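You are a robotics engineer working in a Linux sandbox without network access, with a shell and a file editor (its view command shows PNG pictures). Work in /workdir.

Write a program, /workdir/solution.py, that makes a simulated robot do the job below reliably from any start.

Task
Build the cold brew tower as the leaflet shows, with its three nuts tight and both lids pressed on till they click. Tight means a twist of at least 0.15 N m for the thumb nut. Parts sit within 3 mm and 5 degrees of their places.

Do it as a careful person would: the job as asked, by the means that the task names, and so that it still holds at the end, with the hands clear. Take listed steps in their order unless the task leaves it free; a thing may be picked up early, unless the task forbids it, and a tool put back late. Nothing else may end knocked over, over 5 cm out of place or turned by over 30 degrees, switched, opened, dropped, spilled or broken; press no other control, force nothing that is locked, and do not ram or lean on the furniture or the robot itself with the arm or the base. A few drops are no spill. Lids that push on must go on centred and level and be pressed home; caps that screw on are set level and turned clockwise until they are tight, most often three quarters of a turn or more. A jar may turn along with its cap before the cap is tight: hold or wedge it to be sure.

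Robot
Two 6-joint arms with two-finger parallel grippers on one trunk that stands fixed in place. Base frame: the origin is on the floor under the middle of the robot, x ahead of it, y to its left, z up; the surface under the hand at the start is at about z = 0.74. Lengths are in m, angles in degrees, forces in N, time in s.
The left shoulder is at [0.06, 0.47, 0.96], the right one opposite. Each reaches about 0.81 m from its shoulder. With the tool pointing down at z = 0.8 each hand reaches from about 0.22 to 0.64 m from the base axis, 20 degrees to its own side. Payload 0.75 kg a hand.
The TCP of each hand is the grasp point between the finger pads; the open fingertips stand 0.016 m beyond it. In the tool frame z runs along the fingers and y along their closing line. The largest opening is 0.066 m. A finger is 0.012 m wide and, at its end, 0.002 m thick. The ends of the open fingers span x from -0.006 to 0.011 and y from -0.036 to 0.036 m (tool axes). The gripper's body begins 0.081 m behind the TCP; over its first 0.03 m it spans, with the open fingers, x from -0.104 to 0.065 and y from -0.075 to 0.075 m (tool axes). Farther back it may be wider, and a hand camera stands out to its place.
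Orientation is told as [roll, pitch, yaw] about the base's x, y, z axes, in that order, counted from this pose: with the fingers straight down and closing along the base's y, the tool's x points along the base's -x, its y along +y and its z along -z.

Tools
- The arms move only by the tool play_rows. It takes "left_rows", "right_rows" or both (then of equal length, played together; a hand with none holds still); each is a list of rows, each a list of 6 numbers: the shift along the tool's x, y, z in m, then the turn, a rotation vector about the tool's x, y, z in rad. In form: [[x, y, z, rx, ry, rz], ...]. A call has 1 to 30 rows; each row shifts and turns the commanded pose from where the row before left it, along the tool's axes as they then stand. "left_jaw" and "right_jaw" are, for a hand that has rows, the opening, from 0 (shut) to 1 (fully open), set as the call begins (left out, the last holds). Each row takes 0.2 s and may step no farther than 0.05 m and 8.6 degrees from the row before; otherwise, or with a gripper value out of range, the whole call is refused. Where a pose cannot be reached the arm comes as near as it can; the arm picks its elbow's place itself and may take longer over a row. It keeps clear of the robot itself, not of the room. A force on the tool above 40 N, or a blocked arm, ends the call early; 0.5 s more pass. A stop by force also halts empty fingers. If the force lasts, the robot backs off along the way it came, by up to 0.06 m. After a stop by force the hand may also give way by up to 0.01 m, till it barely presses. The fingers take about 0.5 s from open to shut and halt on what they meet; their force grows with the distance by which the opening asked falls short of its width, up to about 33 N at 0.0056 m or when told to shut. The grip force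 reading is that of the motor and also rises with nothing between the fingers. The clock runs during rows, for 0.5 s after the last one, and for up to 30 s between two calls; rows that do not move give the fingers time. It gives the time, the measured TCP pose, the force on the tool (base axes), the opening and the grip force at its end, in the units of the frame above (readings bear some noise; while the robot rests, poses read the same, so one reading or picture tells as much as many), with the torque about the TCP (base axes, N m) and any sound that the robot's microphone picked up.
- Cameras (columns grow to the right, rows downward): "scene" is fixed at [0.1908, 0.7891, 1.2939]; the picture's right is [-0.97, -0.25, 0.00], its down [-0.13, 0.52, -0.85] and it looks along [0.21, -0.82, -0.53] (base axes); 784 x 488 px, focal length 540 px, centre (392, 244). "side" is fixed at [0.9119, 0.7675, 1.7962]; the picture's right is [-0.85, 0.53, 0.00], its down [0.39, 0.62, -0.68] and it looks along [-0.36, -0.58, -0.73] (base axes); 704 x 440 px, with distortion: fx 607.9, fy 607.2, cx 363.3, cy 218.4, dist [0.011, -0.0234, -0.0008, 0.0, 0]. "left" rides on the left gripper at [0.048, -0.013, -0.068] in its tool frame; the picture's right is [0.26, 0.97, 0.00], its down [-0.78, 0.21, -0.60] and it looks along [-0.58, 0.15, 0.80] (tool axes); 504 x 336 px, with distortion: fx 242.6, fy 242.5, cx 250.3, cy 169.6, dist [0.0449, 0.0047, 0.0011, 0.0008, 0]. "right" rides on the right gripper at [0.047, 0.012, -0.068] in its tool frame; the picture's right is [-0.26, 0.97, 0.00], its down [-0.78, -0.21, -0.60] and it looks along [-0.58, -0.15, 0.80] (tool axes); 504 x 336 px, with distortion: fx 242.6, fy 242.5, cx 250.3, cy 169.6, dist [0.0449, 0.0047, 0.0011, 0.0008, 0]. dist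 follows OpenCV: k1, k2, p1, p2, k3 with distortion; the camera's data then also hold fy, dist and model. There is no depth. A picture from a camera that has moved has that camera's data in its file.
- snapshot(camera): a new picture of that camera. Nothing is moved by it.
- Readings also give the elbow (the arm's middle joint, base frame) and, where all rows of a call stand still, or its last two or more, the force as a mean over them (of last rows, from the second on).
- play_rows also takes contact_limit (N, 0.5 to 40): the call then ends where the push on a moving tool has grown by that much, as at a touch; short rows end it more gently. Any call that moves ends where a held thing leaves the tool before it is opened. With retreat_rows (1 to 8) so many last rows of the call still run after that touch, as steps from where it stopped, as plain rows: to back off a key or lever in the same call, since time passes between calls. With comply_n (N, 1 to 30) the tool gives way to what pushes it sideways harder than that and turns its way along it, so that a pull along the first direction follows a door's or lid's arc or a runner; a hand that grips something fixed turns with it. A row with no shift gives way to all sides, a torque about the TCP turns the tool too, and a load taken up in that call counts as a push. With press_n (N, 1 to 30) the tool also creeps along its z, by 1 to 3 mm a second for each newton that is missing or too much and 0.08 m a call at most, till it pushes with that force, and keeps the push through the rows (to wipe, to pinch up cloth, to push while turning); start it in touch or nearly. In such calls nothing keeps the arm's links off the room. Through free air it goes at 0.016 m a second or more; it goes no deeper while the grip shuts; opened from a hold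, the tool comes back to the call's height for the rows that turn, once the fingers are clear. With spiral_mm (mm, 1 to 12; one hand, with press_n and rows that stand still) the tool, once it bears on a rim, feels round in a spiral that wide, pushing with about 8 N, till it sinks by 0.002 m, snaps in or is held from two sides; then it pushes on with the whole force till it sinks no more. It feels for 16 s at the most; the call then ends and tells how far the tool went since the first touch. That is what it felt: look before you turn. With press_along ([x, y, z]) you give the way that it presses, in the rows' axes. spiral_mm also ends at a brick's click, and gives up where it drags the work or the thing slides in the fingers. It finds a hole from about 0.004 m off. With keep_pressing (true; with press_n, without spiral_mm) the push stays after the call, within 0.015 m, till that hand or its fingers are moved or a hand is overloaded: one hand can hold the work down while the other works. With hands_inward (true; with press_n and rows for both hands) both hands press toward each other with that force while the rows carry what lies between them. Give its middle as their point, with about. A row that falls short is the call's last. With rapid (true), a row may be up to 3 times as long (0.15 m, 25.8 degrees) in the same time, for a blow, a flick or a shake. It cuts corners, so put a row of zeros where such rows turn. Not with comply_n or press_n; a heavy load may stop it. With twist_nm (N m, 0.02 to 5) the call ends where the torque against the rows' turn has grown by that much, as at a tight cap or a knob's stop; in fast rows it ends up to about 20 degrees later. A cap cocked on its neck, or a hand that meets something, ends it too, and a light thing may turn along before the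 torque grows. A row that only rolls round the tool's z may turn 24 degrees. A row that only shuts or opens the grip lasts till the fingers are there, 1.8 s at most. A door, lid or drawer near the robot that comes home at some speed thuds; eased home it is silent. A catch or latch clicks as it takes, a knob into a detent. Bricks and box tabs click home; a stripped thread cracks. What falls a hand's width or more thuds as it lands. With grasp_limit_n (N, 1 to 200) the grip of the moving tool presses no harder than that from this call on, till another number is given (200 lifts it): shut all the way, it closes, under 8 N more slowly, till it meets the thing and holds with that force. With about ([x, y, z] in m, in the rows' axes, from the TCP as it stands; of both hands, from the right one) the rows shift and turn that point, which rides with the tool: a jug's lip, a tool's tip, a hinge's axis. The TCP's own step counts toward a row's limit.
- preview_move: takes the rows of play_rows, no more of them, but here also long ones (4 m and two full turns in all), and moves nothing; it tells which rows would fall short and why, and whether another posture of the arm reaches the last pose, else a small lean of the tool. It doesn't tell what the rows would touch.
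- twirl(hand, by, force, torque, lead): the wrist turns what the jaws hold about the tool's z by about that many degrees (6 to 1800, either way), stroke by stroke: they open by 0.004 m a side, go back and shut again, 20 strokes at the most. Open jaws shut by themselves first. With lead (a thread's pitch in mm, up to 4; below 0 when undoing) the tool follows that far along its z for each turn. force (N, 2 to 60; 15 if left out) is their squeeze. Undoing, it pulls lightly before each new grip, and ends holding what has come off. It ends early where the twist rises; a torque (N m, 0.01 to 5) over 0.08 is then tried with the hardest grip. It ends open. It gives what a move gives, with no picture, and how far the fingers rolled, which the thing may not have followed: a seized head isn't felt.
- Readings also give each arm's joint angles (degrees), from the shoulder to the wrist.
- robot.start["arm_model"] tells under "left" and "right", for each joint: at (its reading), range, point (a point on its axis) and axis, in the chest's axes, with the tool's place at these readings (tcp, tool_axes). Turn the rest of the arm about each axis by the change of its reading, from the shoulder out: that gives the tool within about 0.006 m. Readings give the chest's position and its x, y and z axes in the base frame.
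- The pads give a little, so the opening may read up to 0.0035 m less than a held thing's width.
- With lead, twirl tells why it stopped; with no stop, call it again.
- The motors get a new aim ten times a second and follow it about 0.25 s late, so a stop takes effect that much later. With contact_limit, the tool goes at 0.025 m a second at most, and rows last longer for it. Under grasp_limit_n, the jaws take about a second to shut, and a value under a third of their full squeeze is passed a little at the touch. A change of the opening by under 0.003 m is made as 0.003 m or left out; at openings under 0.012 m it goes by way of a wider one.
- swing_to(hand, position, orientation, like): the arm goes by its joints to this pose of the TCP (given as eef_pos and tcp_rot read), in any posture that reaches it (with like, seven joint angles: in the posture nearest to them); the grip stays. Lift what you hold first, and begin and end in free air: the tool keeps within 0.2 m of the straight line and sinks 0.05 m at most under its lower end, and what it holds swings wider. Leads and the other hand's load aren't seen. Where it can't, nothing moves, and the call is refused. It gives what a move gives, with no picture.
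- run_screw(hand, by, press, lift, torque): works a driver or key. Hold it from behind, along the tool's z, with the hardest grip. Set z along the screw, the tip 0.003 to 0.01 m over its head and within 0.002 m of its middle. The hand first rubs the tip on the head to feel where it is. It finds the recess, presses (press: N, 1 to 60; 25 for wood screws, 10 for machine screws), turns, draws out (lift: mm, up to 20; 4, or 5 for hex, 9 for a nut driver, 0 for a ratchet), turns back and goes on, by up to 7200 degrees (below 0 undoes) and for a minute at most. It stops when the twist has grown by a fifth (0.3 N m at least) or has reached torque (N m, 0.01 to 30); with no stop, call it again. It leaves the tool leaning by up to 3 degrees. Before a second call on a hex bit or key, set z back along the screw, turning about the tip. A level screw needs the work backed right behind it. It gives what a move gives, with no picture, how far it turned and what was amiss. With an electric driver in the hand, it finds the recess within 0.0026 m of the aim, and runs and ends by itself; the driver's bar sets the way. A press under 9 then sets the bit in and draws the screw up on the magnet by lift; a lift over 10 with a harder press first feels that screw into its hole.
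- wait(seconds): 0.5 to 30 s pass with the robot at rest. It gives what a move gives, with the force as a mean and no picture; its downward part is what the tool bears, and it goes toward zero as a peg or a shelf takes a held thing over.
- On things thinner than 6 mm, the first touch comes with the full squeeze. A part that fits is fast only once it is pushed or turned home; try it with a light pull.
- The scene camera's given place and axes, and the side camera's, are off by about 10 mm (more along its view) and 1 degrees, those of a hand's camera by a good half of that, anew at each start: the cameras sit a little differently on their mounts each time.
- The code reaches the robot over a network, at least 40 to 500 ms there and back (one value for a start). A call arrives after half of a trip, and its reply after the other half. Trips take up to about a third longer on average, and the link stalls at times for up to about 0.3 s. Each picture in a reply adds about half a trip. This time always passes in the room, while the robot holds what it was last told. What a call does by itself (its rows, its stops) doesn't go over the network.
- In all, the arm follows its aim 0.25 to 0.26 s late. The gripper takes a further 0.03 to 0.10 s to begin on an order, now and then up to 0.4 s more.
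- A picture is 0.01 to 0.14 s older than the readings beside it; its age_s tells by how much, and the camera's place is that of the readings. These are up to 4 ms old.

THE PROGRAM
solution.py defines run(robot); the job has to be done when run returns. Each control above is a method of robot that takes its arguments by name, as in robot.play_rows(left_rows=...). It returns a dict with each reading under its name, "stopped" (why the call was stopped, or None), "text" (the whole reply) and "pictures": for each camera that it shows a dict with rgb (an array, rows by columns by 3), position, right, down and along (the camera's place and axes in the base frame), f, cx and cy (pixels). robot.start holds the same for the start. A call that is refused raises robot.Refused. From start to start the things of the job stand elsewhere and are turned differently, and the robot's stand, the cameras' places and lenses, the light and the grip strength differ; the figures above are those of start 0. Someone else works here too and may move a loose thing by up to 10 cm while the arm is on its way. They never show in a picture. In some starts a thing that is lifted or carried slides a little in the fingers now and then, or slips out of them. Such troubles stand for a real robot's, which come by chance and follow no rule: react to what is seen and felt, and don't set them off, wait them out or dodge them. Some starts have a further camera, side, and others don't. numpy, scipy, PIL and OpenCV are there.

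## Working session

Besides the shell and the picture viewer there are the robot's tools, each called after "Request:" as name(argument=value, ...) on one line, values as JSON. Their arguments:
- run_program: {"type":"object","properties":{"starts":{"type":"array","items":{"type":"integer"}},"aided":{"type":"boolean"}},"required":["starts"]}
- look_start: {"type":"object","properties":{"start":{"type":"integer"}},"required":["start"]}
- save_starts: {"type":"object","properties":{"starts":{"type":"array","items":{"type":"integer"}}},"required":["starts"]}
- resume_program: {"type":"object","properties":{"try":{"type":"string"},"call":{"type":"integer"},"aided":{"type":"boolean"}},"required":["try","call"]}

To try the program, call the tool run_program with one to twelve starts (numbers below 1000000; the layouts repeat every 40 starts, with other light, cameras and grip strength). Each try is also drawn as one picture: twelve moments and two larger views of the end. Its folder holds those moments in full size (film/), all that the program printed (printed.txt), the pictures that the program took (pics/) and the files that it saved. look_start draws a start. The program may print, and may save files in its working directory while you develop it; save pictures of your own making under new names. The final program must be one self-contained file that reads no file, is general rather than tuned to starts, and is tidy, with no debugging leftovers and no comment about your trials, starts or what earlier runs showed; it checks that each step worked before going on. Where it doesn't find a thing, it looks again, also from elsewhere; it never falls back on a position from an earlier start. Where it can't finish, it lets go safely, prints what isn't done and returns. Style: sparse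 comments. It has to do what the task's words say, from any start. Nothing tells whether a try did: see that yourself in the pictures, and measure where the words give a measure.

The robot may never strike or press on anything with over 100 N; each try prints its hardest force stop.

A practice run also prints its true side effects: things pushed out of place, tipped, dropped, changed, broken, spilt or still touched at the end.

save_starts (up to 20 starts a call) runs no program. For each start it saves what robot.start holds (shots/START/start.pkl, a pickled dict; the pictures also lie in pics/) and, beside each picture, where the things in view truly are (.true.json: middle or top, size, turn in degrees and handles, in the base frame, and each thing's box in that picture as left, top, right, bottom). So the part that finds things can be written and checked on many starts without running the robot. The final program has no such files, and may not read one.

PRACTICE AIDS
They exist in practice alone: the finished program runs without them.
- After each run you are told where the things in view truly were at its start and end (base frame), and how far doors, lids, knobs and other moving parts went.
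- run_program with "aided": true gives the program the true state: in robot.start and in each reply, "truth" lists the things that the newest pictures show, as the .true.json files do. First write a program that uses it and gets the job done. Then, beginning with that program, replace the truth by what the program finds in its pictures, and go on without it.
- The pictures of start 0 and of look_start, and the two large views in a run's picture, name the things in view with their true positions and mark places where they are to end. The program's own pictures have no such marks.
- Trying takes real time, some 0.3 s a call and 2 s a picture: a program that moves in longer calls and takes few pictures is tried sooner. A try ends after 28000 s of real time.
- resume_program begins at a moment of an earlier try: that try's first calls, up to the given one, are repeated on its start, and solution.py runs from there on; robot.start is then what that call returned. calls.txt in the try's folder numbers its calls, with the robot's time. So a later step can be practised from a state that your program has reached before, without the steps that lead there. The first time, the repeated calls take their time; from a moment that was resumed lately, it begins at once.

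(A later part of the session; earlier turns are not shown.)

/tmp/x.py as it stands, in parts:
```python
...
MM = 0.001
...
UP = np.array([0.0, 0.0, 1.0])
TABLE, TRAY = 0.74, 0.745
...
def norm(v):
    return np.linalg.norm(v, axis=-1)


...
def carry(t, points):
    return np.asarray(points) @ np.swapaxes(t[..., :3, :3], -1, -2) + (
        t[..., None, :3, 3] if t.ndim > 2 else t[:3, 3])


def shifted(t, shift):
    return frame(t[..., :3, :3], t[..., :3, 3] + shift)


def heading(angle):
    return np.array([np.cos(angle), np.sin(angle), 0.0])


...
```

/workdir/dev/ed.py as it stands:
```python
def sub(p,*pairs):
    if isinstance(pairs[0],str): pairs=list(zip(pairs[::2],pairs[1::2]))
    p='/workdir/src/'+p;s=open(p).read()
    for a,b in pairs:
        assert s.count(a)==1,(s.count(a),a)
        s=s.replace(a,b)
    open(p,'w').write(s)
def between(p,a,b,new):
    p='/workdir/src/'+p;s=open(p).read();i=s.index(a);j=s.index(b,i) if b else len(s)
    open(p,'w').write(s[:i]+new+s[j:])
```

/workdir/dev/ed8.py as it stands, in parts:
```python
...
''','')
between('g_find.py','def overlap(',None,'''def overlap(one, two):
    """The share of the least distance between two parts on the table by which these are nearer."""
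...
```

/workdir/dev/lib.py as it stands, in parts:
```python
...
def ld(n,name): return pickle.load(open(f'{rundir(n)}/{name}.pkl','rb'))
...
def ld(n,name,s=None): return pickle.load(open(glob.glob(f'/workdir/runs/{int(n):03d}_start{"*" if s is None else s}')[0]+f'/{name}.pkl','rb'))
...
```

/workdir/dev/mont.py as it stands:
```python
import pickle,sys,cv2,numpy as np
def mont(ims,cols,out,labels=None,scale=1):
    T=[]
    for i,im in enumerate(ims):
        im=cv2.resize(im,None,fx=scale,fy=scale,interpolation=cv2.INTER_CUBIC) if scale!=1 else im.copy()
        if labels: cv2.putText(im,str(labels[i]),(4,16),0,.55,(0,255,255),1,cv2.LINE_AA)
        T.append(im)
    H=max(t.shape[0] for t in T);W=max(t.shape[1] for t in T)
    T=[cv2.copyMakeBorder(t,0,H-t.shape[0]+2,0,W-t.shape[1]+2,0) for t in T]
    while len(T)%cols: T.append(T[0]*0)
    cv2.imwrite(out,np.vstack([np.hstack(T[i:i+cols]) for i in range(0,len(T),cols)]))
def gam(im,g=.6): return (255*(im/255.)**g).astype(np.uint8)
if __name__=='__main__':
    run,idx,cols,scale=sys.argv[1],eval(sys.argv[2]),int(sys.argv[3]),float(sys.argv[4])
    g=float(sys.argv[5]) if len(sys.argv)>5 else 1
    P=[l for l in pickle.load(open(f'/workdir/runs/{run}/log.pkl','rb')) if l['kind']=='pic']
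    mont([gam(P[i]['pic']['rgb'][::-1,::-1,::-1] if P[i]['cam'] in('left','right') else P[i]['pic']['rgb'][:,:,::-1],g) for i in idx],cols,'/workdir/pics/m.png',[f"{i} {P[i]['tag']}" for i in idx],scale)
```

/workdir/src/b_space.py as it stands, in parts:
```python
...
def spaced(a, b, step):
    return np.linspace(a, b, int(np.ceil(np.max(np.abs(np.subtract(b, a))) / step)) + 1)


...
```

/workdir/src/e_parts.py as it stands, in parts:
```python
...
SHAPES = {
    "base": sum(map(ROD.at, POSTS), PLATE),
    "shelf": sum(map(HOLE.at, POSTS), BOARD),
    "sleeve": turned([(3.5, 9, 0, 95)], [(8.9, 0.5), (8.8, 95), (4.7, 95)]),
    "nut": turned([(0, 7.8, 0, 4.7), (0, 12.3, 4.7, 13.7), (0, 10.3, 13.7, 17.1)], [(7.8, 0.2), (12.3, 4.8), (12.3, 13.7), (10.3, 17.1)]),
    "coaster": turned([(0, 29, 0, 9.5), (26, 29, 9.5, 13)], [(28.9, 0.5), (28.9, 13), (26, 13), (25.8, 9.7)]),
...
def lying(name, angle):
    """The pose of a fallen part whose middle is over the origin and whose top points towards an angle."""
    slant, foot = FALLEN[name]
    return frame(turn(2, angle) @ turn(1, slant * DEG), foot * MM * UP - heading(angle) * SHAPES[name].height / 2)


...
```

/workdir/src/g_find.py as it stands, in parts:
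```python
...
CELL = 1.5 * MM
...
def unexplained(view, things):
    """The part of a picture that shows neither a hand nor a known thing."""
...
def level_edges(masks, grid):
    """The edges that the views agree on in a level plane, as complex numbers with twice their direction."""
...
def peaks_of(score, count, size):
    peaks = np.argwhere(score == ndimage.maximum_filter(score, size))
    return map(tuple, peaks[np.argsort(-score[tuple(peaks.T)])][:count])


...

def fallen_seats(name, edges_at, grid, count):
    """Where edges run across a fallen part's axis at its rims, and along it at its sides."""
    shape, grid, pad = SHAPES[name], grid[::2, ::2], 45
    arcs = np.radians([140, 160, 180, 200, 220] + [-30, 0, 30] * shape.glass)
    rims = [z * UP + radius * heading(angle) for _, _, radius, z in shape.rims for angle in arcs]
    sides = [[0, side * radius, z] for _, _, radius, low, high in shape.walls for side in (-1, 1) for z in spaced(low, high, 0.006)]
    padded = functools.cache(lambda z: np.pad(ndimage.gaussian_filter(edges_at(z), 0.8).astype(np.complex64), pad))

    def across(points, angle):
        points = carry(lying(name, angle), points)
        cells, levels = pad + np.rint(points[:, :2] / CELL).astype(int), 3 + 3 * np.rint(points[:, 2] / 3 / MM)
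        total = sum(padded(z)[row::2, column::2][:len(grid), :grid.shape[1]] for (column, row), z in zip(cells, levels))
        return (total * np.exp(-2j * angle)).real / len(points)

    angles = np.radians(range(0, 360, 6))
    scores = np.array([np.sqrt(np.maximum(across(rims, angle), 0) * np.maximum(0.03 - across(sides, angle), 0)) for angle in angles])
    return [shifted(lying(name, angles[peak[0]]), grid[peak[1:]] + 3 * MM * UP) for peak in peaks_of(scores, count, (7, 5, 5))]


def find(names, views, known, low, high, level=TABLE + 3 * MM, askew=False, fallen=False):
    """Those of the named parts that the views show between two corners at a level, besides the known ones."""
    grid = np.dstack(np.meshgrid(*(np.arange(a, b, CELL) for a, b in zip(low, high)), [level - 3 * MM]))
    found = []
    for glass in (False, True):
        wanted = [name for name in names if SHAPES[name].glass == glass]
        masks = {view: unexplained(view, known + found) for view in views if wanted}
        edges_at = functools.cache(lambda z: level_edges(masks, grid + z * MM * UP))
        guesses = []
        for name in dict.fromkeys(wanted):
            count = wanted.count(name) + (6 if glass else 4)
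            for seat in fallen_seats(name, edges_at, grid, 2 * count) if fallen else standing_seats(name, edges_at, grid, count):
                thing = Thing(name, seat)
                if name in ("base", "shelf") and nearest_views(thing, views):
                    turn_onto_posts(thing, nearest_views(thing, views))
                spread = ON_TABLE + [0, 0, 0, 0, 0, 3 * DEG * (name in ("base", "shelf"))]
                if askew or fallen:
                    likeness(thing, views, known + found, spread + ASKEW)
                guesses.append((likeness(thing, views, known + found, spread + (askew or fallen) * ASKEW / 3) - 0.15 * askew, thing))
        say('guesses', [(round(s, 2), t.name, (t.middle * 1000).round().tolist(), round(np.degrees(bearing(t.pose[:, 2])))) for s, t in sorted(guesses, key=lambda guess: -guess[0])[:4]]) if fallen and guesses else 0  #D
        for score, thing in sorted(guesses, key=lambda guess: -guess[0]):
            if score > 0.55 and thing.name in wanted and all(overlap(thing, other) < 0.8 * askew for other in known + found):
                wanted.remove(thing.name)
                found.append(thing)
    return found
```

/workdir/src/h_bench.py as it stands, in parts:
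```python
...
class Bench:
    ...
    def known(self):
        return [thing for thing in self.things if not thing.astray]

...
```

```bash
cd /workdir/dev; cat l1.py; cat lib.py; cat l0.py; cat fake3.py; ls ../runs/029_start75 | head -50; ls ../runs/*/stock*.pkl | wc -l; ls ../runs/*/stock*.pkl; df -h /workdir | tail -1
```

```text
from lib import *
for n in sys.argv[1:]:
    b,views,spots,truth=ld(29,'stock'+n,75)
    for t in b.things: t.shape=SHAPES[t.name]
    t0=time.time()
    f=find(['cup'],views,b.known(),spots.min(0)[:2]-.04,spots.max(0)[:2]+.04,fallen=True)
    print(n,len(views),round(time.time()-t0,1),[(t.name,t.middle,lean(t.pose)/DEG) for t in f])
import glob,sys,types,pickle,json,time
_m=sys.modules.setdefault('sol',types.ModuleType('sol'))
for _f in sorted(glob.glob('/workdir/src/*.py'))+['/workdir/dev/harness.py']: exec(compile(open(_f).read(),_f,'exec'),_m.__dict__)
globals().update({k:v for k,v in _m.__dict__.items() if not k.startswith('__')})
sol=_m;_m._register()
sys.path.insert(0,'/workdir/dev')
from mont import mont,gam
def rundir(n): return glob.glob(f'/workdir/runs/{int(n):03d}_*')[0]
def ld(n,name): return pickle.load(open(f'{rundir(n)}/{name}.pkl','rb'))
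def upright(v,g=.7): return gam(np.ascontiguousarray(v.rgb[::-1,::-1,::-1]),g)
def ld(n,name,s=None): return pickle.load(open(glob.glob(f'/workdir/runs/{int(n):03d}_start{"*" if s is None else s}')[0]+f'/{name}.pkl','rb'))
def overlay(v,things,around=None,size=320,zoom=None,others=None,g=1):
    c=around if around is not None else things[0];T=c.seen_in(v);px=v.project(carry(T,c.shape.skin));px=np.clip(px,0,[503,335]);lo,hi=px.min(0),px.max(0)
    S=max(hi-lo)*1.15+10 if zoom is None else zoom;k=size/S;o=(lo+hi)/2-S/2
    im=cv2.warpAffine(np.clip(v.tones,0,255).astype(np.uint8)[...,::-1],np.array([[k,0,-o[0]*k],[0,k,-o[1]*k]]),(size,size),flags=cv2.INTER_CUBIC)
    for t,col in zip(things,itertools.cycle([(0,255,0),(255,0,255),(0,255,255)])):
        P,_=outline(t,v,others or things)
        for p in (v.project(carry(t.seen_in(v),P))-o)*k: cv2.circle(im,(int(p[0]*8),int(p[1]*8)),6,col,-1,cv2.LINE_AA,3)
    return np.ascontiguousarray(im[::-1,::-1])
from lib import *
b,views,spots,truth=ld(29,sys.argv[1],75)
print(len(views),[t for t in truth if 'cup' in t['name']])
c=np.array([.665,-.45,.763]); ims=[]
for v in views:
    p=v.project(c)
    if (p>20).all() and (p<[484,316]).all():
        S=0.13*242/norm(v.eye-c);k=300/S;o=p-S/2
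        ims.append(np.ascontiguousarray(cv2.warpAffine(np.clip(v.tones,0,255).astype(np.uint8)[...,::-1],np.array([[k,0,-o[0]*k],[0,k,-o[1]*k]]),(300,300),flags=cv2.INTER_CUBIC)[::-1,::-1]))
        print(v.arm.hand,(v.eye-c).round(2))
mont(ims[:12],4,'/workdir/pics/m.png',[str(i) for i in range(len(ims))])
# dry run from a stored checkpoint: fake3.py RUN START FROM [TO]; vision is stubbed
from fake0 import *
class Fake3(Fake):
    turns=0;snap='';next=.006
    def play_rows(s,**kw):
        for h in SHOULDER:
            if h+'_jaw' in kw: s.w[h]=kw[h+'_jaw']*.066 or s.next
        o=super().play_rows(**kw)
        if 'twist_nm' in kw:
            s.turns+=1
            if s.turns>3: o['stopped']='stopped: the torque grew'
        return o
    def wait(s,seconds): s.t+=seconds;return s.reply()
    def reply(s):
        o=super().reply();o['heard']=s.snap
        for h in SHOULDER: o[h+'_wrist_torque']=[0,0,.07]
        return o
def fake(run,s,cp=0):
    f=Fake3(0);R=sol.REC=sol.Rec(f);b=sol.restore(R,f'/workdir/runs/0{run}_start{s}/cp_{cp}.pkl')
    for t in b.things: t.astray=False
    for a in b.arms: f.q[a.hand]=a.reading-lag(a.hand,a.reading)[0]
    f.snapshot=lambda camera:{'pictures':{camera:dict(f.start['pictures'][camera],position=[9,9,9])}}
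    sol.fit=lambda *a,**k:(.8,200);sol.likeness=lambda *a,**k:1.;sol.keep=lambda *a:0;sol.save=lambda *a:0
    sol.seek=lambda *a,**k:0
    sol.refine=lambda plays,parts,views,*a:(np.full((len(parts),len(views)),90.),np.full((len(parts),len(views)),100.))
    l0=sol.lag;sol.lag=lambda h,q:(l0(h,q)[0],0*l0(h,q)[1])
    t0=sol.Hands.take;h0=sol.Builder.hold_post;p0=sol.Builder.press
    def take(self,arm,thing,grip,*a): f.next=grip.width;return t0(self,arm,thing,grip,*a)
    def hold(self,arm,grip,*a): f.next=grip.width;h0(self,arm,grip,*a);f.next=.024 if grip.width>.01 else .006;f.turns=0
    def press(self,*a): f.snap='snap';p0(self,*a);f.snap=''
    sol.Hands.take=take;sol.Builder.hold_post=hold;sol.Builder.press=press
    def say(*a):
        if a[0] in SHOW: print(f'[{R.n} {f.t:.0f} {time.process_time():.0f}]',*a,flush=True)
    sol.say=say
    return b
SHOW=('plan','slide','stand','press','TROUBLE','screw','relay','start thread','set down','viewpoints','bring')
if __name__=='__main__':
    run,s,n=map(int,sys.argv[1:4]);b=fake(run,s)
    if n:
        b.stand()
        for st in LEAFLET[:n]:
            t=[t for t in b.things if t.name==st.name and t not in b.built][0];t.seat=b.target(st);b.built.append(t)
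    for st in LEAFLET[n:int(sys.argv[4]) if len(sys.argv)>4 else None]: b.carry_out(st)
    b.finish();print('end',time.process_time())
calls.pkl
calls.txt
cp_0.pkl
cp_1.pkl
cp_2.pkl
cp_3.pkl
cp_4.pkl
cp_5.pkl
cp_6.pkl
cp_7.pkl
film
film.png
keep.pkl
pics
printed.txt
say.txt
solution.py
stock1013.pkl
stock1031.pkl
stock1065.pkl
stock115.pkl
stock245.pkl
stock675.pkl
stock691.pkl
stock726.pkl
stock746.pkl
stock762.pkl
stock782.pkl
stock800.pkl
stock834.pkl
stock856.pkl
stock874.pkl
stock908.pkl
stock933.pkl
stock952.pkl
stock986.pkl
163
../runs/021_start10/stock1021.pkl
../runs/021_start10/stock1042.pkl
../runs/021_start10/stock1059.pkl
../runs/021_start10/stock1093.pkl
../runs/021_start10/stock1114.pkl
../runs/021_start10/stock1130.pkl
../runs/021_start10/stock1163.pkl
../runs/021_start10/stock1184.pkl
../runs/021_start10/stock1200.pkl
../runs/021_start10/stock1234.pkl
../runs/021_start10/stock1255.pkl
../runs/021_start10/stock1271.pkl
../runs/021_start10/stock1304.pkl
../runs/021_start10/stock1329.pkl
../runs/021_start10/stock1345.pkl
../runs/021_start10/stock1379.pkl
../runs/021_start10/stock970.pkl
../runs/021_start10/stock987.pkl
../runs/021_start2/stock116.pkl
../runs/021_start4/stock117.pkl
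../runs/024_start53/stock287.pkl
../runs/024_start54/stock117.pkl
../runs/024_start54/stock140.pkl
../runs/024_start56/stock1020.pkl
../runs/024_start56/stock1038.pkl
../runs/024_start56/stock1072.pkl
../runs/024_start56/stock117.pkl
../runs/024_start56/stock435.pkl
../runs/024_start56/stock503.pkl
../runs/024_start56/stock930.pkl
../runs/024_start56/stock948.pkl
../runs/024_start56/stock982.pkl
../runs/024_start57/stock233.pkl
../runs/024_start57/stock251.pkl
../runs/024_start57/stock285.pkl
../runs/024_start57/stock312.pkl
../runs/024_start57/stock332.pkl
../runs/024_start57/stock366.pkl
../runs/024_start57/stock392.pkl
../runs/024_start57/stock410.pkl
../runs/024_start57/stock444.pkl
../runs/024_start57/stock472.pkl
../runs/024_start57/stock490.pkl
../runs/024_start57/stock524.pkl
../runs/024_start57/stock556.pkl
../runs/024_start57/stock575.pkl
../runs/024_start57/stock609.pkl
../runs/024_start57/stock634.pkl
../runs/024_start57/stock652.pkl
../runs/024_start57/stock686.pkl
../runs/024_start58/stock1008.pkl
../runs/024_start58/stock1028.pkl
../runs/024_start58/stock1062.pkl
../runs/024_start58/stock117.pkl
../runs/024_start58/stock643.pkl
../runs/024_start58/stock661.pkl
../runs/024_start58/stock695.pkl
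../runs/024_start58/stock734.pkl
../runs/024_start58/stock753.pkl
../runs/024_start58/stock787.pkl
../runs/024_start58/stock820.pkl
../runs/024_start58/stock840.pkl
../runs/024_start58/stock874.pkl
../runs/024_start58/stock918.pkl
../runs/024_start58/stock936.pkl
../runs/024_start58/stock970.pkl
../runs/024_start60/stock115.pkl
../runs/024_start60/stock1876.pkl
../runs/024_start60/stock353.pkl
../runs/024_start61/stock523.pkl
../runs/024_start61/stock562.pkl
../runs/024_start61/stock605.pkl
../runs/024_start62/stock119.pkl
../runs/024_start62/stock492.pkl
../runs/024_start62/stock510.pkl
../runs/024_start62/stock544.pkl
../runs/024_start62/stock566.pkl
../runs/024_start62/stock584.pkl
../runs/024_start62/stock618.pkl
../runs/024_start62/stock640.pkl
../runs/024_start62/stock659.pkl
../runs/024_start62/stock693.pkl
../runs/024_start62/stock716.pkl
../runs/024_start62/stock734.pkl
../runs/024_start62/stock768.pkl
../runs/024_start62/stock790.pkl
../runs/024_start62/stock809.pkl
../runs/024_start62/stock843.pkl
../runs/024_start62/stock866.pkl
../runs/024_start62/stock884.pkl
../runs/024_start62/stock919.pkl
../runs/027_start63/stock1241.pkl
../runs/027_start63/stock1321.pkl
../runs/027_start63/stock207.pkl
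../runs/027_start63/stock226.pkl
../runs/027_start63/stock260.pkl
../runs/027_start65/stock116.pkl
../runs/027_start65/stock169.pkl
../runs/027_start66/stock1002.pkl
../runs/027_start66/stock1023.pkl
../runs/027_start66/stock1041.pkl
../runs/027_start66/stock1075.pkl
../runs/027_start66/stock579.pkl
../runs/027_start66/stock597.pkl
../runs/027_start66/stock631.pkl
../runs/027_start66/stock652.pkl
../runs/027_start66/stock669.pkl
../runs/027_start66/stock703.pkl
../runs/027_start66/stock724.pkl
../runs/027_start66/stock741.pkl
../runs/027_start66/stock775.pkl
../runs/027_start66/stock798.pkl
../runs/027_start66/stock816.pkl
../runs/027_start66/stock850.pkl
../runs/027_start66/stock873.pkl
../runs/027_start66/stock892.pkl
../runs/027_start66/stock926.pkl
../runs/027_start66/stock949.pkl
../runs/027_start66/stock968.pkl
../runs/027_start67/stock120.pkl
../runs/027_start67/stock142.pkl
../runs/027_start67/stock164.pkl
../runs/027_start67/stock296.pkl
../runs/027_start67/stock312.pkl
../runs/027_start67/stock984.pkl
../runs/027_start68/stock901.pkl
../runs/027_start69/stock116.pkl
../runs/027_start70/stock116.pkl
../runs/027_start71/stock116.pkl
../runs/027_start71/stock311.pkl
../runs/029_start75/stock1013.pkl
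../runs/029_start75/stock1031.pkl
../runs/029_start75/stock1065.pkl
../runs/029_start75/stock115.pkl
../runs/029_start75/stock245.pkl
../runs/029_start75/stock675.pkl
../runs/029_start75/stock691.pkl
../runs/029_start75/stock726.pkl
../runs/029_start75/stock746.pkl
../runs/029_start75/stock762.pkl
../runs/029_start75/stock782.pkl
../runs/029_start75/stock800.pkl
../runs/029_start75/stock834.pkl
../runs/029_start75/stock856.pkl
../runs/029_start75/stock874.pkl
../runs/029_start75/stock908.pkl
../runs/029_start75/stock933.pkl
../runs/029_start75/stock952.pkl
../runs/029_start75/stock986.pkl
../runs/029_start76/stock993.pkl
../runs/029_start77/stock215.pkl
../runs/029_start77/stock231.pkl
../runs/029_start77/stock265.pkl
../runs/029_start78/stock116.pkl
../runs/029_start78/stock560.pkl
../runs/029_start81/stock1062.pkl
../runs/029_start81/stock115.pkl
../runs/029_start81/stock137.pkl
../runs/029_start81/stock1508.pkl
../runs/029_start81/stock159.pkl
../runs/029_start81/stock277.pkl
../runs/029_start87/stock279.pkl
../runs/029_start90/stock117.pkl
/dev/vda        252G  9.1G   73G  12% /
```

```bash
cd /workdir/dev; cat > l2.py <<'EOF'
from lib import *
for n in sys.argv[1:]:
    b,views,spots,truth=ld(29,'stock'+n,75)
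    for t in b.things: t.shape=SHAPES[t.name]
    low,high=spots.min(0)[:2]-.04,spots.max(0)[:2]+.04
    grid = np.dstack(np.meshgrid(*(np.arange(a, b_, CELL) for a, b_ in zip(low, high)), [TABLE]))
    masks={v:unexplained(v,b.known()) for v in views}
    t0=time.time()
    edges_at=functools.cache(lambda z: level_edges(masks, grid+z*MM*UP))
    S=fallen_seats('cup',edges_at,grid,80)
    M=np.array([carry(s,.032*UP) for s in S])
    d=norm(M[:,:2]-[.665,-.45])
    print(n,len(views),round(time.time()-t0,1),'rank',np.flatnonzero(d<.012),b.leaflet)
    print((M[:25,:2]*1000).round().tolist())
EOF
OMP_NUM_THREADS=1 python3 l2.py 726 834 908
```

```text
726 31 15.2 rank [27] (array([0.75, 0.01, 0.88]), array([ 0.86, -0.1 , -0.51]))
[[279.0, 132.0], [744.0, -603.0], [666.0, -171.0], [276.0, -240.0], [579.0, 390.0], [279.0, -513.0], [279.0, -519.0], [282.0, 135.0], [687.0, -132.0], [774.0, -609.0], [249.0, -729.0], [573.0, 393.0], [648.0, -672.0], [570.0, -513.0], [576.0, -249.0], [693.0, -600.0], [255.0, -726.0], [669.0, -177.0], [573.0, -249.0], [267.0, -729.0], [573.0, 396.0], [582.0, 396.0], [570.0, 393.0], [705.0, -630.0], [291.0, 378.0]]
834 31 15.5 rank [51] (array([0.75, 0.01, 0.88]), array([ 0.86, -0.1 , -0.51]))
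[[744.0, -603.0], [282.0, -240.0], [255.0, -720.0], [768.0, -609.0], [246.0, -723.0], [258.0, -720.0], [246.0, -720.0], [258.0, -720.0], [657.0, -678.0], [279.0, -513.0], [660.0, -675.0], [285.0, -516.0], [576.0, -513.0], [246.0, -675.0], [729.0, -657.0], [726.0, -612.0], [291.0, 405.0], [702.0, -633.0], [288.0, -237.0], [279.0, -720.0], [294.0, 414.0], [729.0, -621.0], [267.0, -720.0], [717.0, -633.0], [573.0, -516.0]]
908 31 13.9 rank [] (array([0.75, 0.01, 0.88]), array([ 0.86, -0.1 , -0.51]))
[[744.0, -603.0], [282.0, -240.0], [768.0, -603.0], [279.0, -507.0], [258.0, -720.0], [396.0, -723.0], [282.0, 405.0], [285.0, -237.0], [270.0, -723.0], [255.0, -720.0], [447.0, -723.0], [381.0, -723.0], [405.0, -723.0], [282.0, -510.0], [447.0, -723.0], [486.0, -723.0], [390.0, -723.0], [423.0, -723.0], [279.0, -723.0], [438.0, -723.0], [291.0, 405.0], [258.0, -726.0], [708.0, -681.0], [678.0, -132.0], [369.0, -723.0]]
```

```bash
cd /workdir/dev; cat ed.py; cat > ed9.py <<'EOF'
from ed import *
between('g_find.py','def fallen_seats','def find(','''def fallen_seats(name, edges_at, grid, count):
    """Where edges run across a fallen part's axis at both its ends, and along it at both its sides."""
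    shape, grid, pad = SHAPES[name], grid[::2, ::2], 45
    arcs = np.radians([140, 160, 180, 200, 220] + [-30, 0, 30] * shape.glass)
    rims = sorted((z * UP + radius * heading(angle) for _, _, radius, z in shape.rims for angle in arcs), key=lambda p: p[2])
    groups = [(1, half) for half in np.array_split(rims, 2)] + [
        (-1, [[0, side * radius, z] for _, _, radius, low, high in shape.walls for z in spaced(low, high, 0.006)]) for side in (-1, 1)]
    padded = functools.cache(lambda z: np.pad(ndimage.gaussian_filter(edges_at(z), 0.8).astype(np.complex64), pad))

    def support(sign, points, angle):
        points = carry(lying(name, angle), points)
        cells, levels = pad + np.rint(points[:, :2] / CELL).astype(int), 3 + 3 * np.rint(points[:, 2] / 3 / MM)
        total = sum(padded(z)[row::2, column::2][:len(grid), :grid.shape[1]] for (column, row), z in zip(cells, levels))
        return np.clip(0.015 + sign * (total * np.exp(-2j * angle)).real / len(points), 0, 0.25)

    angles = np.radians(range(0, 360, 6))
    scores = np.array([np.prod([support(*group, angle) for group in groups], 0) for angle in angles])
    return [shifted(lying(name, angles[peak[0]]), grid[peak[1:]] + 3 * MM * UP) for peak in peaks_of(scores, count, (7, 5, 5))]


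''')
EOF
python3 ed9.py; OMP_NUM_THREADS=1 python3 l2.py 726 834 908 675 691 746
```

```text
def sub(p,*pairs):
    if isinstance(pairs[0],str): pairs=list(zip(pairs[::2],pairs[1::2]))
    p='/workdir/src/'+p;s=open(p).read()
    for a,b in pairs:
        assert s.count(a)==1,(s.count(a),a)
        s=s.replace(a,b)
    open(p,'w').write(s)
def between(p,a,b,new):
    p='/workdir/src/'+p;s=open(p).read();i=s.index(a);j=s.index(b,i) if b else len(s)
    open(p,'w').write(s[:i]+new+s[j:])
726 31 13.9 rank [ 3 32] (array([0.75, 0.01, 0.88]), array([ 0.86, -0.1 , -0.51]))
[[744.0, -606.0], [648.0, -672.0], [651.0, -672.0], [657.0, -450.0], [576.0, 390.0], [726.0, -624.0], [717.0, 162.0], [696.0, -126.0], [693.0, -603.0], [702.0, -129.0], [681.0, -132.0], [768.0, -585.0], [705.0, -687.0], [681.0, -624.0], [756.0, -591.0], [687.0, -117.0], [723.0, 180.0], [711.0, -630.0], [759.0, -609.0], [684.0, -633.0], [720.0, 192.0], [681.0, -678.0], [699.0, -684.0], [642.0, -453.0], [717.0, 183.0]]
834 31 13.5 rank [25 42 44 50 57] (array([0.75, 0.01, 0.88]), array([ 0.86, -0.1 , -0.51]))
[[744.0, -606.0], [690.0, -546.0], [717.0, -636.0], [663.0, -675.0], [690.0, -681.0], [669.0, -678.0], [699.0, -633.0], [708.0, -681.0], [753.0, -591.0], [690.0, -627.0], [732.0, -621.0], [639.0, -459.0], [693.0, -675.0], [693.0, -633.0], [714.0, -693.0], [759.0, -594.0], [768.0, -585.0], [672.0, -669.0], [687.0, -645.0], [675.0, -621.0], [768.0, -600.0], [696.0, -681.0], [675.0, -123.0], [669.0, -675.0], [687.0, -450.0]]
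908 31 13.9 rank [10 48] (array([0.75, 0.01, 0.88]), array([ 0.86, -0.1 , -0.51]))
[[744.0, -603.0], [708.0, -681.0], [768.0, -585.0], [753.0, -591.0], [663.0, -678.0], [666.0, -681.0], [720.0, 165.0], [717.0, -633.0], [696.0, -114.0], [684.0, -117.0], [666.0, -441.0], [681.0, -132.0], [705.0, -636.0], [771.0, -612.0], [759.0, -594.0], [648.0, -447.0], [717.0, 180.0], [699.0, -681.0], [702.0, 45.0], [693.0, -639.0], [732.0, -621.0], [738.0, -624.0], [687.0, -690.0], [642.0, -459.0], [672.0, -675.0]]
675 7 0.6 rank [ 0 10 11 18 40] (array([0.75, 0.01, 0.88]), array([ 0.86, -0.1 , -0.51]))
[[657.0, -450.0], [663.0, -435.0], [639.0, -453.0], [693.0, -537.0], [654.0, -198.0], [681.0, -495.0], [684.0, -456.0], [666.0, -462.0], [651.0, -444.0], [648.0, -468.0], [663.0, -453.0], [672.0, -441.0], [618.0, -198.0], [681.0, -435.0], [651.0, -465.0], [690.0, -498.0], [654.0, -435.0], [657.0, -183.0], [669.0, -459.0], [615.0, -195.0], [651.0, -441.0], [681.0, -540.0], [567.0, -480.0], [669.0, -438.0], [681.0, -468.0]]
691 15 2.0 rank [ 1 11 23 32 59] (array([0.75, 0.01, 0.88]), array([ 0.86, -0.1 , -0.51]))
[[745.0, -606.0], [658.0, -450.0], [727.0, -624.0], [736.0, -624.0], [679.0, -624.0], [757.0, -609.0], [769.0, -585.0], [685.0, -600.0], [700.0, -120.0], [694.0, -603.0], [757.0, -591.0], [664.0, -444.0], [703.0, -126.0], [682.0, -633.0], [715.0, -636.0], [709.0, -633.0], [679.0, -132.0], [640.0, -453.0], [775.0, -612.0], [661.0, -435.0], [664.0, -462.0], [715.0, -621.0], [658.0, -639.0], [658.0, -444.0], [700.0, -627.0]]
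746 7 0.5 rank [ 0  6 19] (array([0.75, 0.01, 0.88]), array([ 0.86, -0.1 , -0.51]))
[[657.0, -447.0], [666.0, -465.0], [636.0, -468.0], [684.0, -456.0], [678.0, -477.0], [639.0, -453.0], [663.0, -456.0], [657.0, -468.0], [645.0, -474.0], [657.0, -459.0], [690.0, -498.0], [684.0, -537.0], [678.0, -465.0], [666.0, -528.0], [780.0, -540.0], [660.0, -438.0], [654.0, -465.0], [651.0, -444.0], [654.0, -180.0], [669.0, -441.0], [453.0, -495.0], [642.0, -465.0], [678.0, -492.0], [615.0, -192.0], [666.0, -474.0]]
```

```bash
cd /workdir/dev; cat > ed10.py <<'EOF'
from ed import *
sub('g_find.py','peaks_of(scores, count, (7, 5, 5))','peaks_of(scores, count, (25, 9, 9))',
'fallen_seats(name, edges_at, grid, 2 * count)','fallen_seats(name, edges_at, grid, 3 * count)',
'if score > 0.55 and thing.name in wanted','if score > 0.55 + 0.17 * fallen and thing.name in wanted')
EOF
python3 ed10.py; OMP_NUM_THREADS=1 python3 l1.py 726 834 908 675; cat pl.py; cat slips.py
```

```text
[0 0 27] guesses [(np.float64(1.19), 'cup', [660.0, -451.0, 760.0], -73), (np.float64(0.52), 'cup', [688.0, -113.0, 769.0], 32), (np.float64(0.51), 'cup', [703.0, -683.0, 760.0], 4), (np.float64(0.5), 'cup', [710.0, -684.0, 762.0], -180)]
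726 31 27.3 [('cup', array([ 0.66, -0.45,  0.76]), np.float64(88.62571782415469))]
[0 0 54] guesses [(np.float64(0.55), 'cup', [680.0, -679.0, 766.0], -109), (np.float64(0.5), 'cup', [710.0, -678.0, 767.0], 177), (np.float64(0.48), 'cup', [700.0, -678.0, 765.0], 1), (np.float64(0.46), 'cup', [682.0, -678.0, 771.0], 160)]
834 31 27.0 []
[0 0 80] guesses [(np.float64(0.64), 'cup', [694.0, -136.0, 766.0], 166), (np.float64(0.57), 'cup', [684.0, -120.0, 765.0], 53), (np.float64(0.55), 'cup', [689.0, -132.0, 772.0], -173), (np.float64(0.54), 'cup', [641.0, -456.0, 764.0], -66)]
908 31 25.8 []
[0 0 91] guesses [(np.float64(1.19), 'cup', [660.0, -451.0, 760.0], -72), (np.float64(0.39), 'cup', [678.0, -498.0, 759.0], 110), (np.float64(0.26), 'cup', [719.0, -539.0, 780.0], 175), (np.float64(0.24), 'cup', [686.0, -538.0, 762.0], -8)]
675 7 11.2 [('cup', array([ 0.66, -0.45,  0.76]), np.float64(89.09594598225165))]
# pl.py part steps: marks per grip family and tilt over the stored layouts
from lib import *
def layouts():
    return sorted(glob.glob('/workdir/runs/02[147]_start*/cp_0.pkl'),key=lambda f:int(f.split('start')[-1].split('/')[0])%40)
def prepared(f,n,yaw=0):
    b=restore(types.SimpleNamespace(),f); base=b.built[0]
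    for t in b.things: t.astray=False
    for a in b.arms: a.reading=PARKED[a.hand]-a.offset
    spots = [spot for spot in b.free_spots(0.088, b.built) if b.room_at(np.linspace(base.place, spot, 12)[2:], b.built).min() > 0.08] + [base.place]
    spot = min(spots, key=lambda spot: np.abs(spot[:2] - [0.335, -0.02]).sum()); base.seat=frame(turn(2,yaw*DEG),spot)
    for st in LEAFLET[:n]:
        t=min(b.loose(st.name),key=lambda t:norm(t.place-spot));t.seat=b.target(st);b.built.append(t)
    return b
if __name__=='__main__':
    n=int(sys.argv[1]); name=LEAFLET[n].name; G=eval(sys.argv[2]) if len(sys.argv)>2 else None
    for f in layouts():
        s=int(f.split('start')[-1].split('/')[0]); b=prepared(f,n); tg=b.target(LEAFLET[n]); out=[]
        t=min(b.loose(name),key=lambda t:norm(t.place-tg[:3,3]))
        for g in G or [GRIPS[name]]:
            GRIPS[name]=g; m,grip,way,arm=b.best_plan(t,tg)
            out.append(f'{arm.hand[0]} {m:.2f} t{np.degrees(lean(way.tool@frame(DOWN))):2.0f} h{grip.height*1000:.0f}' if grip else '      -       ')
        print(f'{s%40:2d}',(b.built[0].place[:2]*1000).round(),(t.place[:2]*1000).round(),' | '.join(out),flush=True)
import re,glob,sys,numpy as np
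for d in sorted(glob.glob('/workdir/runs/02[47]_start*')+[g for r in sys.argv[1:] for g in glob.glob(f'/workdir/runs/0{r}_start*')]):
    out=[];part=''
    for l in open(d+'/say.txt'):
        m=re.match(r'\[(\d+) \d+ \d+\] (.*)',l)
        if not m: continue
        t=m[2]
        if t.startswith('====='): part=t[6:];first=True
        if t.startswith('grip'): first=True
        if t.startswith('DROPPED'): out.append(f'{m[1]}:{part}:DROP')
        if t.startswith('in hand'):
            g=re.search(r'() pad \[(.*?)\] foot \[(.*?)\] \[(.*?)\]',t)
            if not g: continue
            pad,rot=(np.array(g[k].split(),float) for k in (2,4))
            if abs(pad[2])>2.5 or np.linalg.norm(pad[:2])>3.2 or np.linalg.norm(rot)>6: out.append(f"{m[1]}:{part}{'*' if first else ''}:{pad.round().astype(int).tolist()}{rot.round().astype(int).tolist()}".replace(', ',','))
            first=False
    print(d[-11:],' '.join(out))
```

```bash
cd /workdir/dev; sed -i 's/for f in layouts():/for f in layouts()[::int(sol._os.environ.get("EVERY",1))]:/' pl.py; export OMP_NUM_THREADS=1 EVERY=3; (timeout 500 python3 pl.py 7 "[grips(0,h,46,60,12,range(60,86,5)) for h in (57,50,44)]" > /tmp/a.txt 2>&1 &  timeout 500 python3 pl.py 1 "[grips(0,h,50.5,64,12,range(70,86,5)) for h in (52,45,38)]" > /tmp/b.txt 2>&1; wait); cat /tmp/a.txt /tmp/b.txt; timeout 200 python3 pl.py 16 "[grips(0,h,58,66,12,range(20,76,10)) for h in (60,50)]"; python3 slips.py 29
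```

```text
 0 [335. -20.] [ 543. -385.] r 1.25 t80 h57 | r 1.27 t75 h50 | r 1.23 t75 h44
 6 [335. -20.] [ 669. -281.] r 1.33 t80 h57 | r 1.26 t80 h50 | r 1.25 t75 h44
10 [335. -85.] [ 589. -237.] r 1.35 t80 h57 | r 1.30 t75 h50 | r 1.25 t75 h44
14 [ 335. -125.] [ 548. -444.] r 1.29 t80 h57 | r 1.29 t75 h50 | r 1.25 t75 h44
17 [360. -20.] [ 709. -299.] r 1.27 t75 h57 | r 1.25 t75 h50 | r 1.22 t70 h44
20 [360. -20.] [ 724. -283.] r 1.31 t80 h57 | r 1.28 t75 h50 | r 1.24 t75 h44
23 [335. -20.] [ 645. -353.] r 1.29 t80 h57 | r 1.27 t75 h50 | r 1.23 t75 h44
26 [360. -75.] [ 732. -464.] r 1.33 t80 h57 | r 1.30 t75 h50 | r 1.25 t75 h44
29 [335. -20.] [ 580. -214.] r 1.28 t80 h57 | r 1.27 t75 h50 | r 1.25 t75 h44
32 [335. -20.] [ 580. -324.] r 1.29 t80 h57 | r 1.27 t75 h50 | r 1.25 t75 h44
 0 [335. -20.] [ 551. -251.] r 1.29 t80 h52 | r 1.29 t75 h45 | r 1.00 t70 h38
 6 [335. -20.] [ 521. -197.] r 1.33 t80 h52 | r 1.29 t75 h45 | r 1.10 t70 h38
10 [335. -85.] [ 512. -330.] r 1.30 t75 h52 | r 1.30 t75 h45 | r 1.10 t70 h38
14 [ 335. -125.] [ 570. -365.] r 1.26 t75 h52 | r 1.25 t75 h45 | r 1.09 t70 h38
17 [360. -20.] [ 578. -259.] r 1.28 t75 h52 | r 1.25 t75 h45 | r 1.10 t70 h38
20 [360. -20.] [ 565. -234.] r 1.28 t75 h52 | r 1.28 t75 h45 | r 1.10 t70 h38
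23 [335. -20.] [212.  36.]       -        |       -        |       -       
26 [360. -75.] [ 594. -317.] r 1.30 t75 h52 | r 1.29 t75 h45 | r 1.10 t70 h38
29 [335. -20.] [ 666. -316.] r 1.31 t80 h52 | r 1.29 t75 h45 | r 1.00 t70 h38
32 [335. -20.] [ 564. -245.] r 1.31 t80 h52 | r 1.29 t75 h45 | r 1.00 t70 h38
 0 [335. -20.] [ 565. -559.] r 1.35 t20 h60 | r 1.33 t20 h50
 6 [335. -20.] [ 459. -462.] r 1.34 t20 h60 | r 1.33 t30 h50
10 [335. -85.] [ 393. -609.] r 1.34 t20 h60 | r 1.33 t20 h50
14 [ 335. -125.] [ 458. -658.] r 1.34 t20 h60 | r 1.33 t20 h50
17 [360. -20.] [ 591. -399.] r 1.35 t20 h60 | r 1.33 t20 h50
20 [360. -20.] [ 674. -525.] r 1.35 t20 h60 | r 1.33 t20 h50
23 [335. -20.] [ 511. -415.] r 1.34 t20 h60 | r 1.33 t30 h50
26 [360. -75.] [ 532. -595.] r 1.35 t20 h60 | r 1.33 t20 h50
29 [335. -20.] [ 454. -215.] r 1.35 t20 h60 | r 1.33 t30 h50
32 [335. -20.] [ 536. -516.] r 1.35 t20 h60 | r 1.33 t30 h50
024_start53 
024_start54 353:brown lid:[1,1,-1][0,-7,0] 422:sleeve:[3,-2,0][-1,2,1] 495:sleeve:[0,-1,3][0,2,0]
024_start55 232:beaker*:[-2,-3,0][-1,-2,-1] 762:cup:[1,-3,1][0,1,0] 893:sleeve:[1,1,1][0,8,0] 1007:sleeve:[0,-1,1][0,8,0] 1030:sleeve:[0,-1,-3][0,2,-1]
024_start56 479:brown lid:DROP 524:brown lid*:[4,0,2][0,0,-1] 713:sleeve*:[3,-1,3][0,0,0] 891:shelf:DROP
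024_start57 
024_start58 270:coaster:[3,-6,-2][0,4,0] 353:coaster:[-3,7,2][0,1,0] 553:sleeve:[0,0,-3][0,-1,0] 581:sleeve:[-1,-1,-6][4,3,-5]
024_start59 328:brown lid*:[-1,-3,1][0,0,0] 717:shelf:[2,-1,-4][-4,4,7] 767:shelf:DROP
024_start60 664:shelf:[0,0,-1][0,8,0]
024_start61 498:shelf:DROP 537:shelf:DROP 579:shelf:DROP
024_start62 427:sleeve*:[2,1,1][1,10,0] 430:sleeve:[1,0,-4][0,3,0]
027_start63 527:sleeve:[-1,-1,1][0,-7,1] 803:cup:[1,0,-4][0,0,0] 898:sleeve*:[0,2,-7][1,11,-1] 902:sleeve:[0,1,-4][0,-2,0] 910:sleeve:[0,-2,-1][-1,-9,0] 913:sleeve:[0,0,3][0,-1,0] 1018:sleeve*:[-1,-3,-1][1,7,-1] 1029:sleeve:[0,2,0][0,-7,1]
027_start64 
027_start65 1399:filter:[0,0,-3][0,0,0]
027_start66 555:shelf:DROP
027_start67 448:brown lid*:[0,0,-3][0,1,0] 1702:pale lid:[0,0,0][1,-9,-1]
027_start68 370:sleeve:[-1,-1,0][0,-7,1] 473:sleeve*:[-1,-1,-15][0,0,0] 876:shelf:DROP
027_start69 
027_start70 1277:shelf*:[2,-1,1][-2,-13,1]
027_start71 438:sleeve*:[2,5,-2][1,6,-1] 449:sleeve:[-1,-3,0][-1,-7,2] 552:sleeve:[0,3,-2][1,9,-1] 561:sleeve:[0,1,0][0,-8,1] 684:cup:[3,1,1][0,0,0] 1209:nut:[0,0,-1][1,6,-2]
027_start72 398:sleeve:[2,3,-2][1,9,-1] 407:sleeve:[-1,-1,-1][-1,-8,1] 409:sleeve:[1,2,1][1,8,-1] 417:sleeve:[-2,-2,0][-1,-8,0] 546:sleeve:[1,6,1][1,8,-1] 554:sleeve:[0,-2,-3][-1,-8,1] 791:sleeve*:[1,-3,2][2,2,-1]
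027_start73 
027_start74 657:filter*:[1,-1,3][0,-1,0]
29_start106 999:shelf*:[-1,-1,5][0,-7,2]
029_start75 221:beaker:DROP 526:sleeve*:[0,0,-3][0,0,0] 648:cup:DROP
029_start76 308:brown lid:[1,-2,2][1,-11,0] 683:cup:[1,0,-6][1,1,-2] 730:filter*:[1,2,-3][0,0,0] 968:shelf:DROP 1064:nut*:[0,-3,-3][0,5,0] 1202:nut:DROP 1358:nut*:[-1,0,-3][0,0,0] 1574:nut*:[0,-1,-3][0,2,0] 2001:nut*:[0,0,-3][0,4,0] 2091:nut:[0,0,0][0,7,0]
029_start77 777:shelf*:[1,-1,4][0,-10,0]
029_start78 
029_start79 
029_start81 1036:shelf:DROP 1484:nut:DROP
029_start83 
029_start85 1588:pale lid:[-2,-3,4][0,1,0]
029_start87 
029_start90 563:sleeve*:[-3,-2,2][0,0,0] 764:shelf:[1,0,1][1,-13,1]
029_start91 
```

```bash
cd /workdir; for d in runs/029_start* runs/027_start6[345]; do echo $d $(tail -1 $d/say.txt) $(grep -m1 'CHECKPOINT 0' $d/say.txt) $(grep -c snapshot $d/calls.txt); done; cat dev/lg.sh; grep -n -A12 'DROPPED' runs/029_start76/say.txt runs/029_start81/say.txt | cut -c1-220 | grep -E 'DROPPED|stock|TROUBLE|inspect'
```

```text
runs/029_start106 [2152 3917 8845] real 8845 cpu 368 [93 150 287] CHECKPOINT 0 520
runs/029_start75 [1065 2260 2464] real 2464 cpu 326 [115 238 344] CHECKPOINT 0 353
runs/029_start76 [2122 3884 9000] real 9000 cpu 377 [95 166 282] CHECKPOINT 0 511
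runs/029_start77 [813 1708 2026] real 2026 cpu 215 [95 161 296] CHECKPOINT 0 217
runs/029_start78 [1226 2528 3623] real 3622 cpu 276 [116 257 344] CHECKPOINT 0 343
runs/029_start79 [1667 3486 7804] real 7803 cpu 287 [95 175 295] CHECKPOINT 0 378
runs/029_start81 [1866 3641 8158] real 8158 cpu 368 [159 320 441] CHECKPOINT 0 459
runs/029_start83 [1751 3608 8546] real 8546 cpu 307 [95 166 297] CHECKPOINT 0 406
runs/029_start85 [1669 3321 7301] real 7301 cpu 310 [96 158 294] CHECKPOINT 0 385
runs/029_start87 [1641 3034 6910] real 6910 cpu 277 [96 155 287] CHECKPOINT 0 385
runs/029_start90 [908 1677 2356] real 2356 cpu 222 [117 220 326] CHECKPOINT 0 241
runs/029_start91 [128 300 399] real 399 cpu 61 [95 189 315] CHECKPOINT 0 48
runs/027_start63 [1547 2990 3801] real 3801 cpu 391 [94 157 269] CHECKPOINT 0 407
runs/027_start64 [1401 2665 3482] real 3482 cpu 331 [95 166 259] CHECKPOINT 0 343
runs/027_start65 [1878 3642 4204] real 4204 cpu 342 [116 239 330] CHECKPOINT 0 435
#!/bin/sh
# lg.sh RUN START from to [width]
sed 's/np.float64//g; s/array//g' /workdir/runs/0$1_start$2/say.txt | awk -v a=$3 -v b=$4 '/^\[/{n=substr($1,2)+0} {if (n>=a && n<=b) print}' | sed -E 's/^\[([0-9]+) [0-9]+ [0-9]+\]/\1/; s/  +/ /g' | cut -c1-${5:-150}
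runs/029_start76/say.txt:350:[968 1840 2338] DROPPED shelf [355.04  92.25 936.61] 0.0 stopped in row 8 (left hand): the held thing left the tool; the commanded pose is now the measured one
runs/029_start76/say.txt-351-[968 1840 2338] TROUBLE Halted('the shelf has slipped from the fingers')
runs/029_start76/say.txt-355-[993 1895 2388] stock 0.16 doubt ['shelf'] wanted [] found [('shelf', [374.0, 143.0, 754.0])]
runs/029_start76/say.txt-356-[998 1912 2401] inspect shelf 0.83 [ 0.53 -1.88  1.5 ] [374.57 140.94 755.55]
runs/029_start76/say.txt:438:[1202 2216 3335] DROPPED nut [ 424.66 -119.52  977.25] 0.0 stopped in row 3 (left hand): the held thing left the tool; the commanded pose is now the measured one
runs/029_start76/say.txt-439-[1202 2216 3335] TROUBLE Halted('the nut has slipped from the fingers')
runs/029_start81/say.txt:343:[1036 1943 2514] DROPPED shelf [342.42 425.46 815.15] 0.0 stopped in row 7 (left hand): the held thing left the tool; the commanded pose is now the measured one
runs/029_start81/say.txt-344-[1036 1943 2514] TROUBLE Halted('the shelf has slipped from the fingers')
runs/029_start81/say.txt-348-[1062 1994 2561] stock 0.16 doubt ['shelf'] wanted [] found [('shelf', [340.0, 426.0, 753.0])]
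runs/029_start81/say.txt-349-[1066 2004 2569] inspect shelf 0.8 [-0.57 -1.11  1.93] [339.28 424.67 754.81]
runs/029_start81/say.txt:504:[1484 2886 5942] DROPPED nut [472.47 430.   814.71] 0.0 stopped in row 9 (left hand): the held thing left the tool; the commanded pose is now the measured one
runs/029_start81/say.txt-505-[1484 2886 5942] TROUBLE Halted('the nut has slipped from the fingers')
runs/029_start81/say.txt-509-[1508 2932 5980] stock 0.16 doubt ['nut'] wanted [] found [('nut', [472.0, 429.0, 744.0])]
runs/029_start81/say.txt-510-[1512 2942 5989] inspect nut 1.08 [-0.15 -1.07 -0.17] [471.59 428.37 743.37]
```

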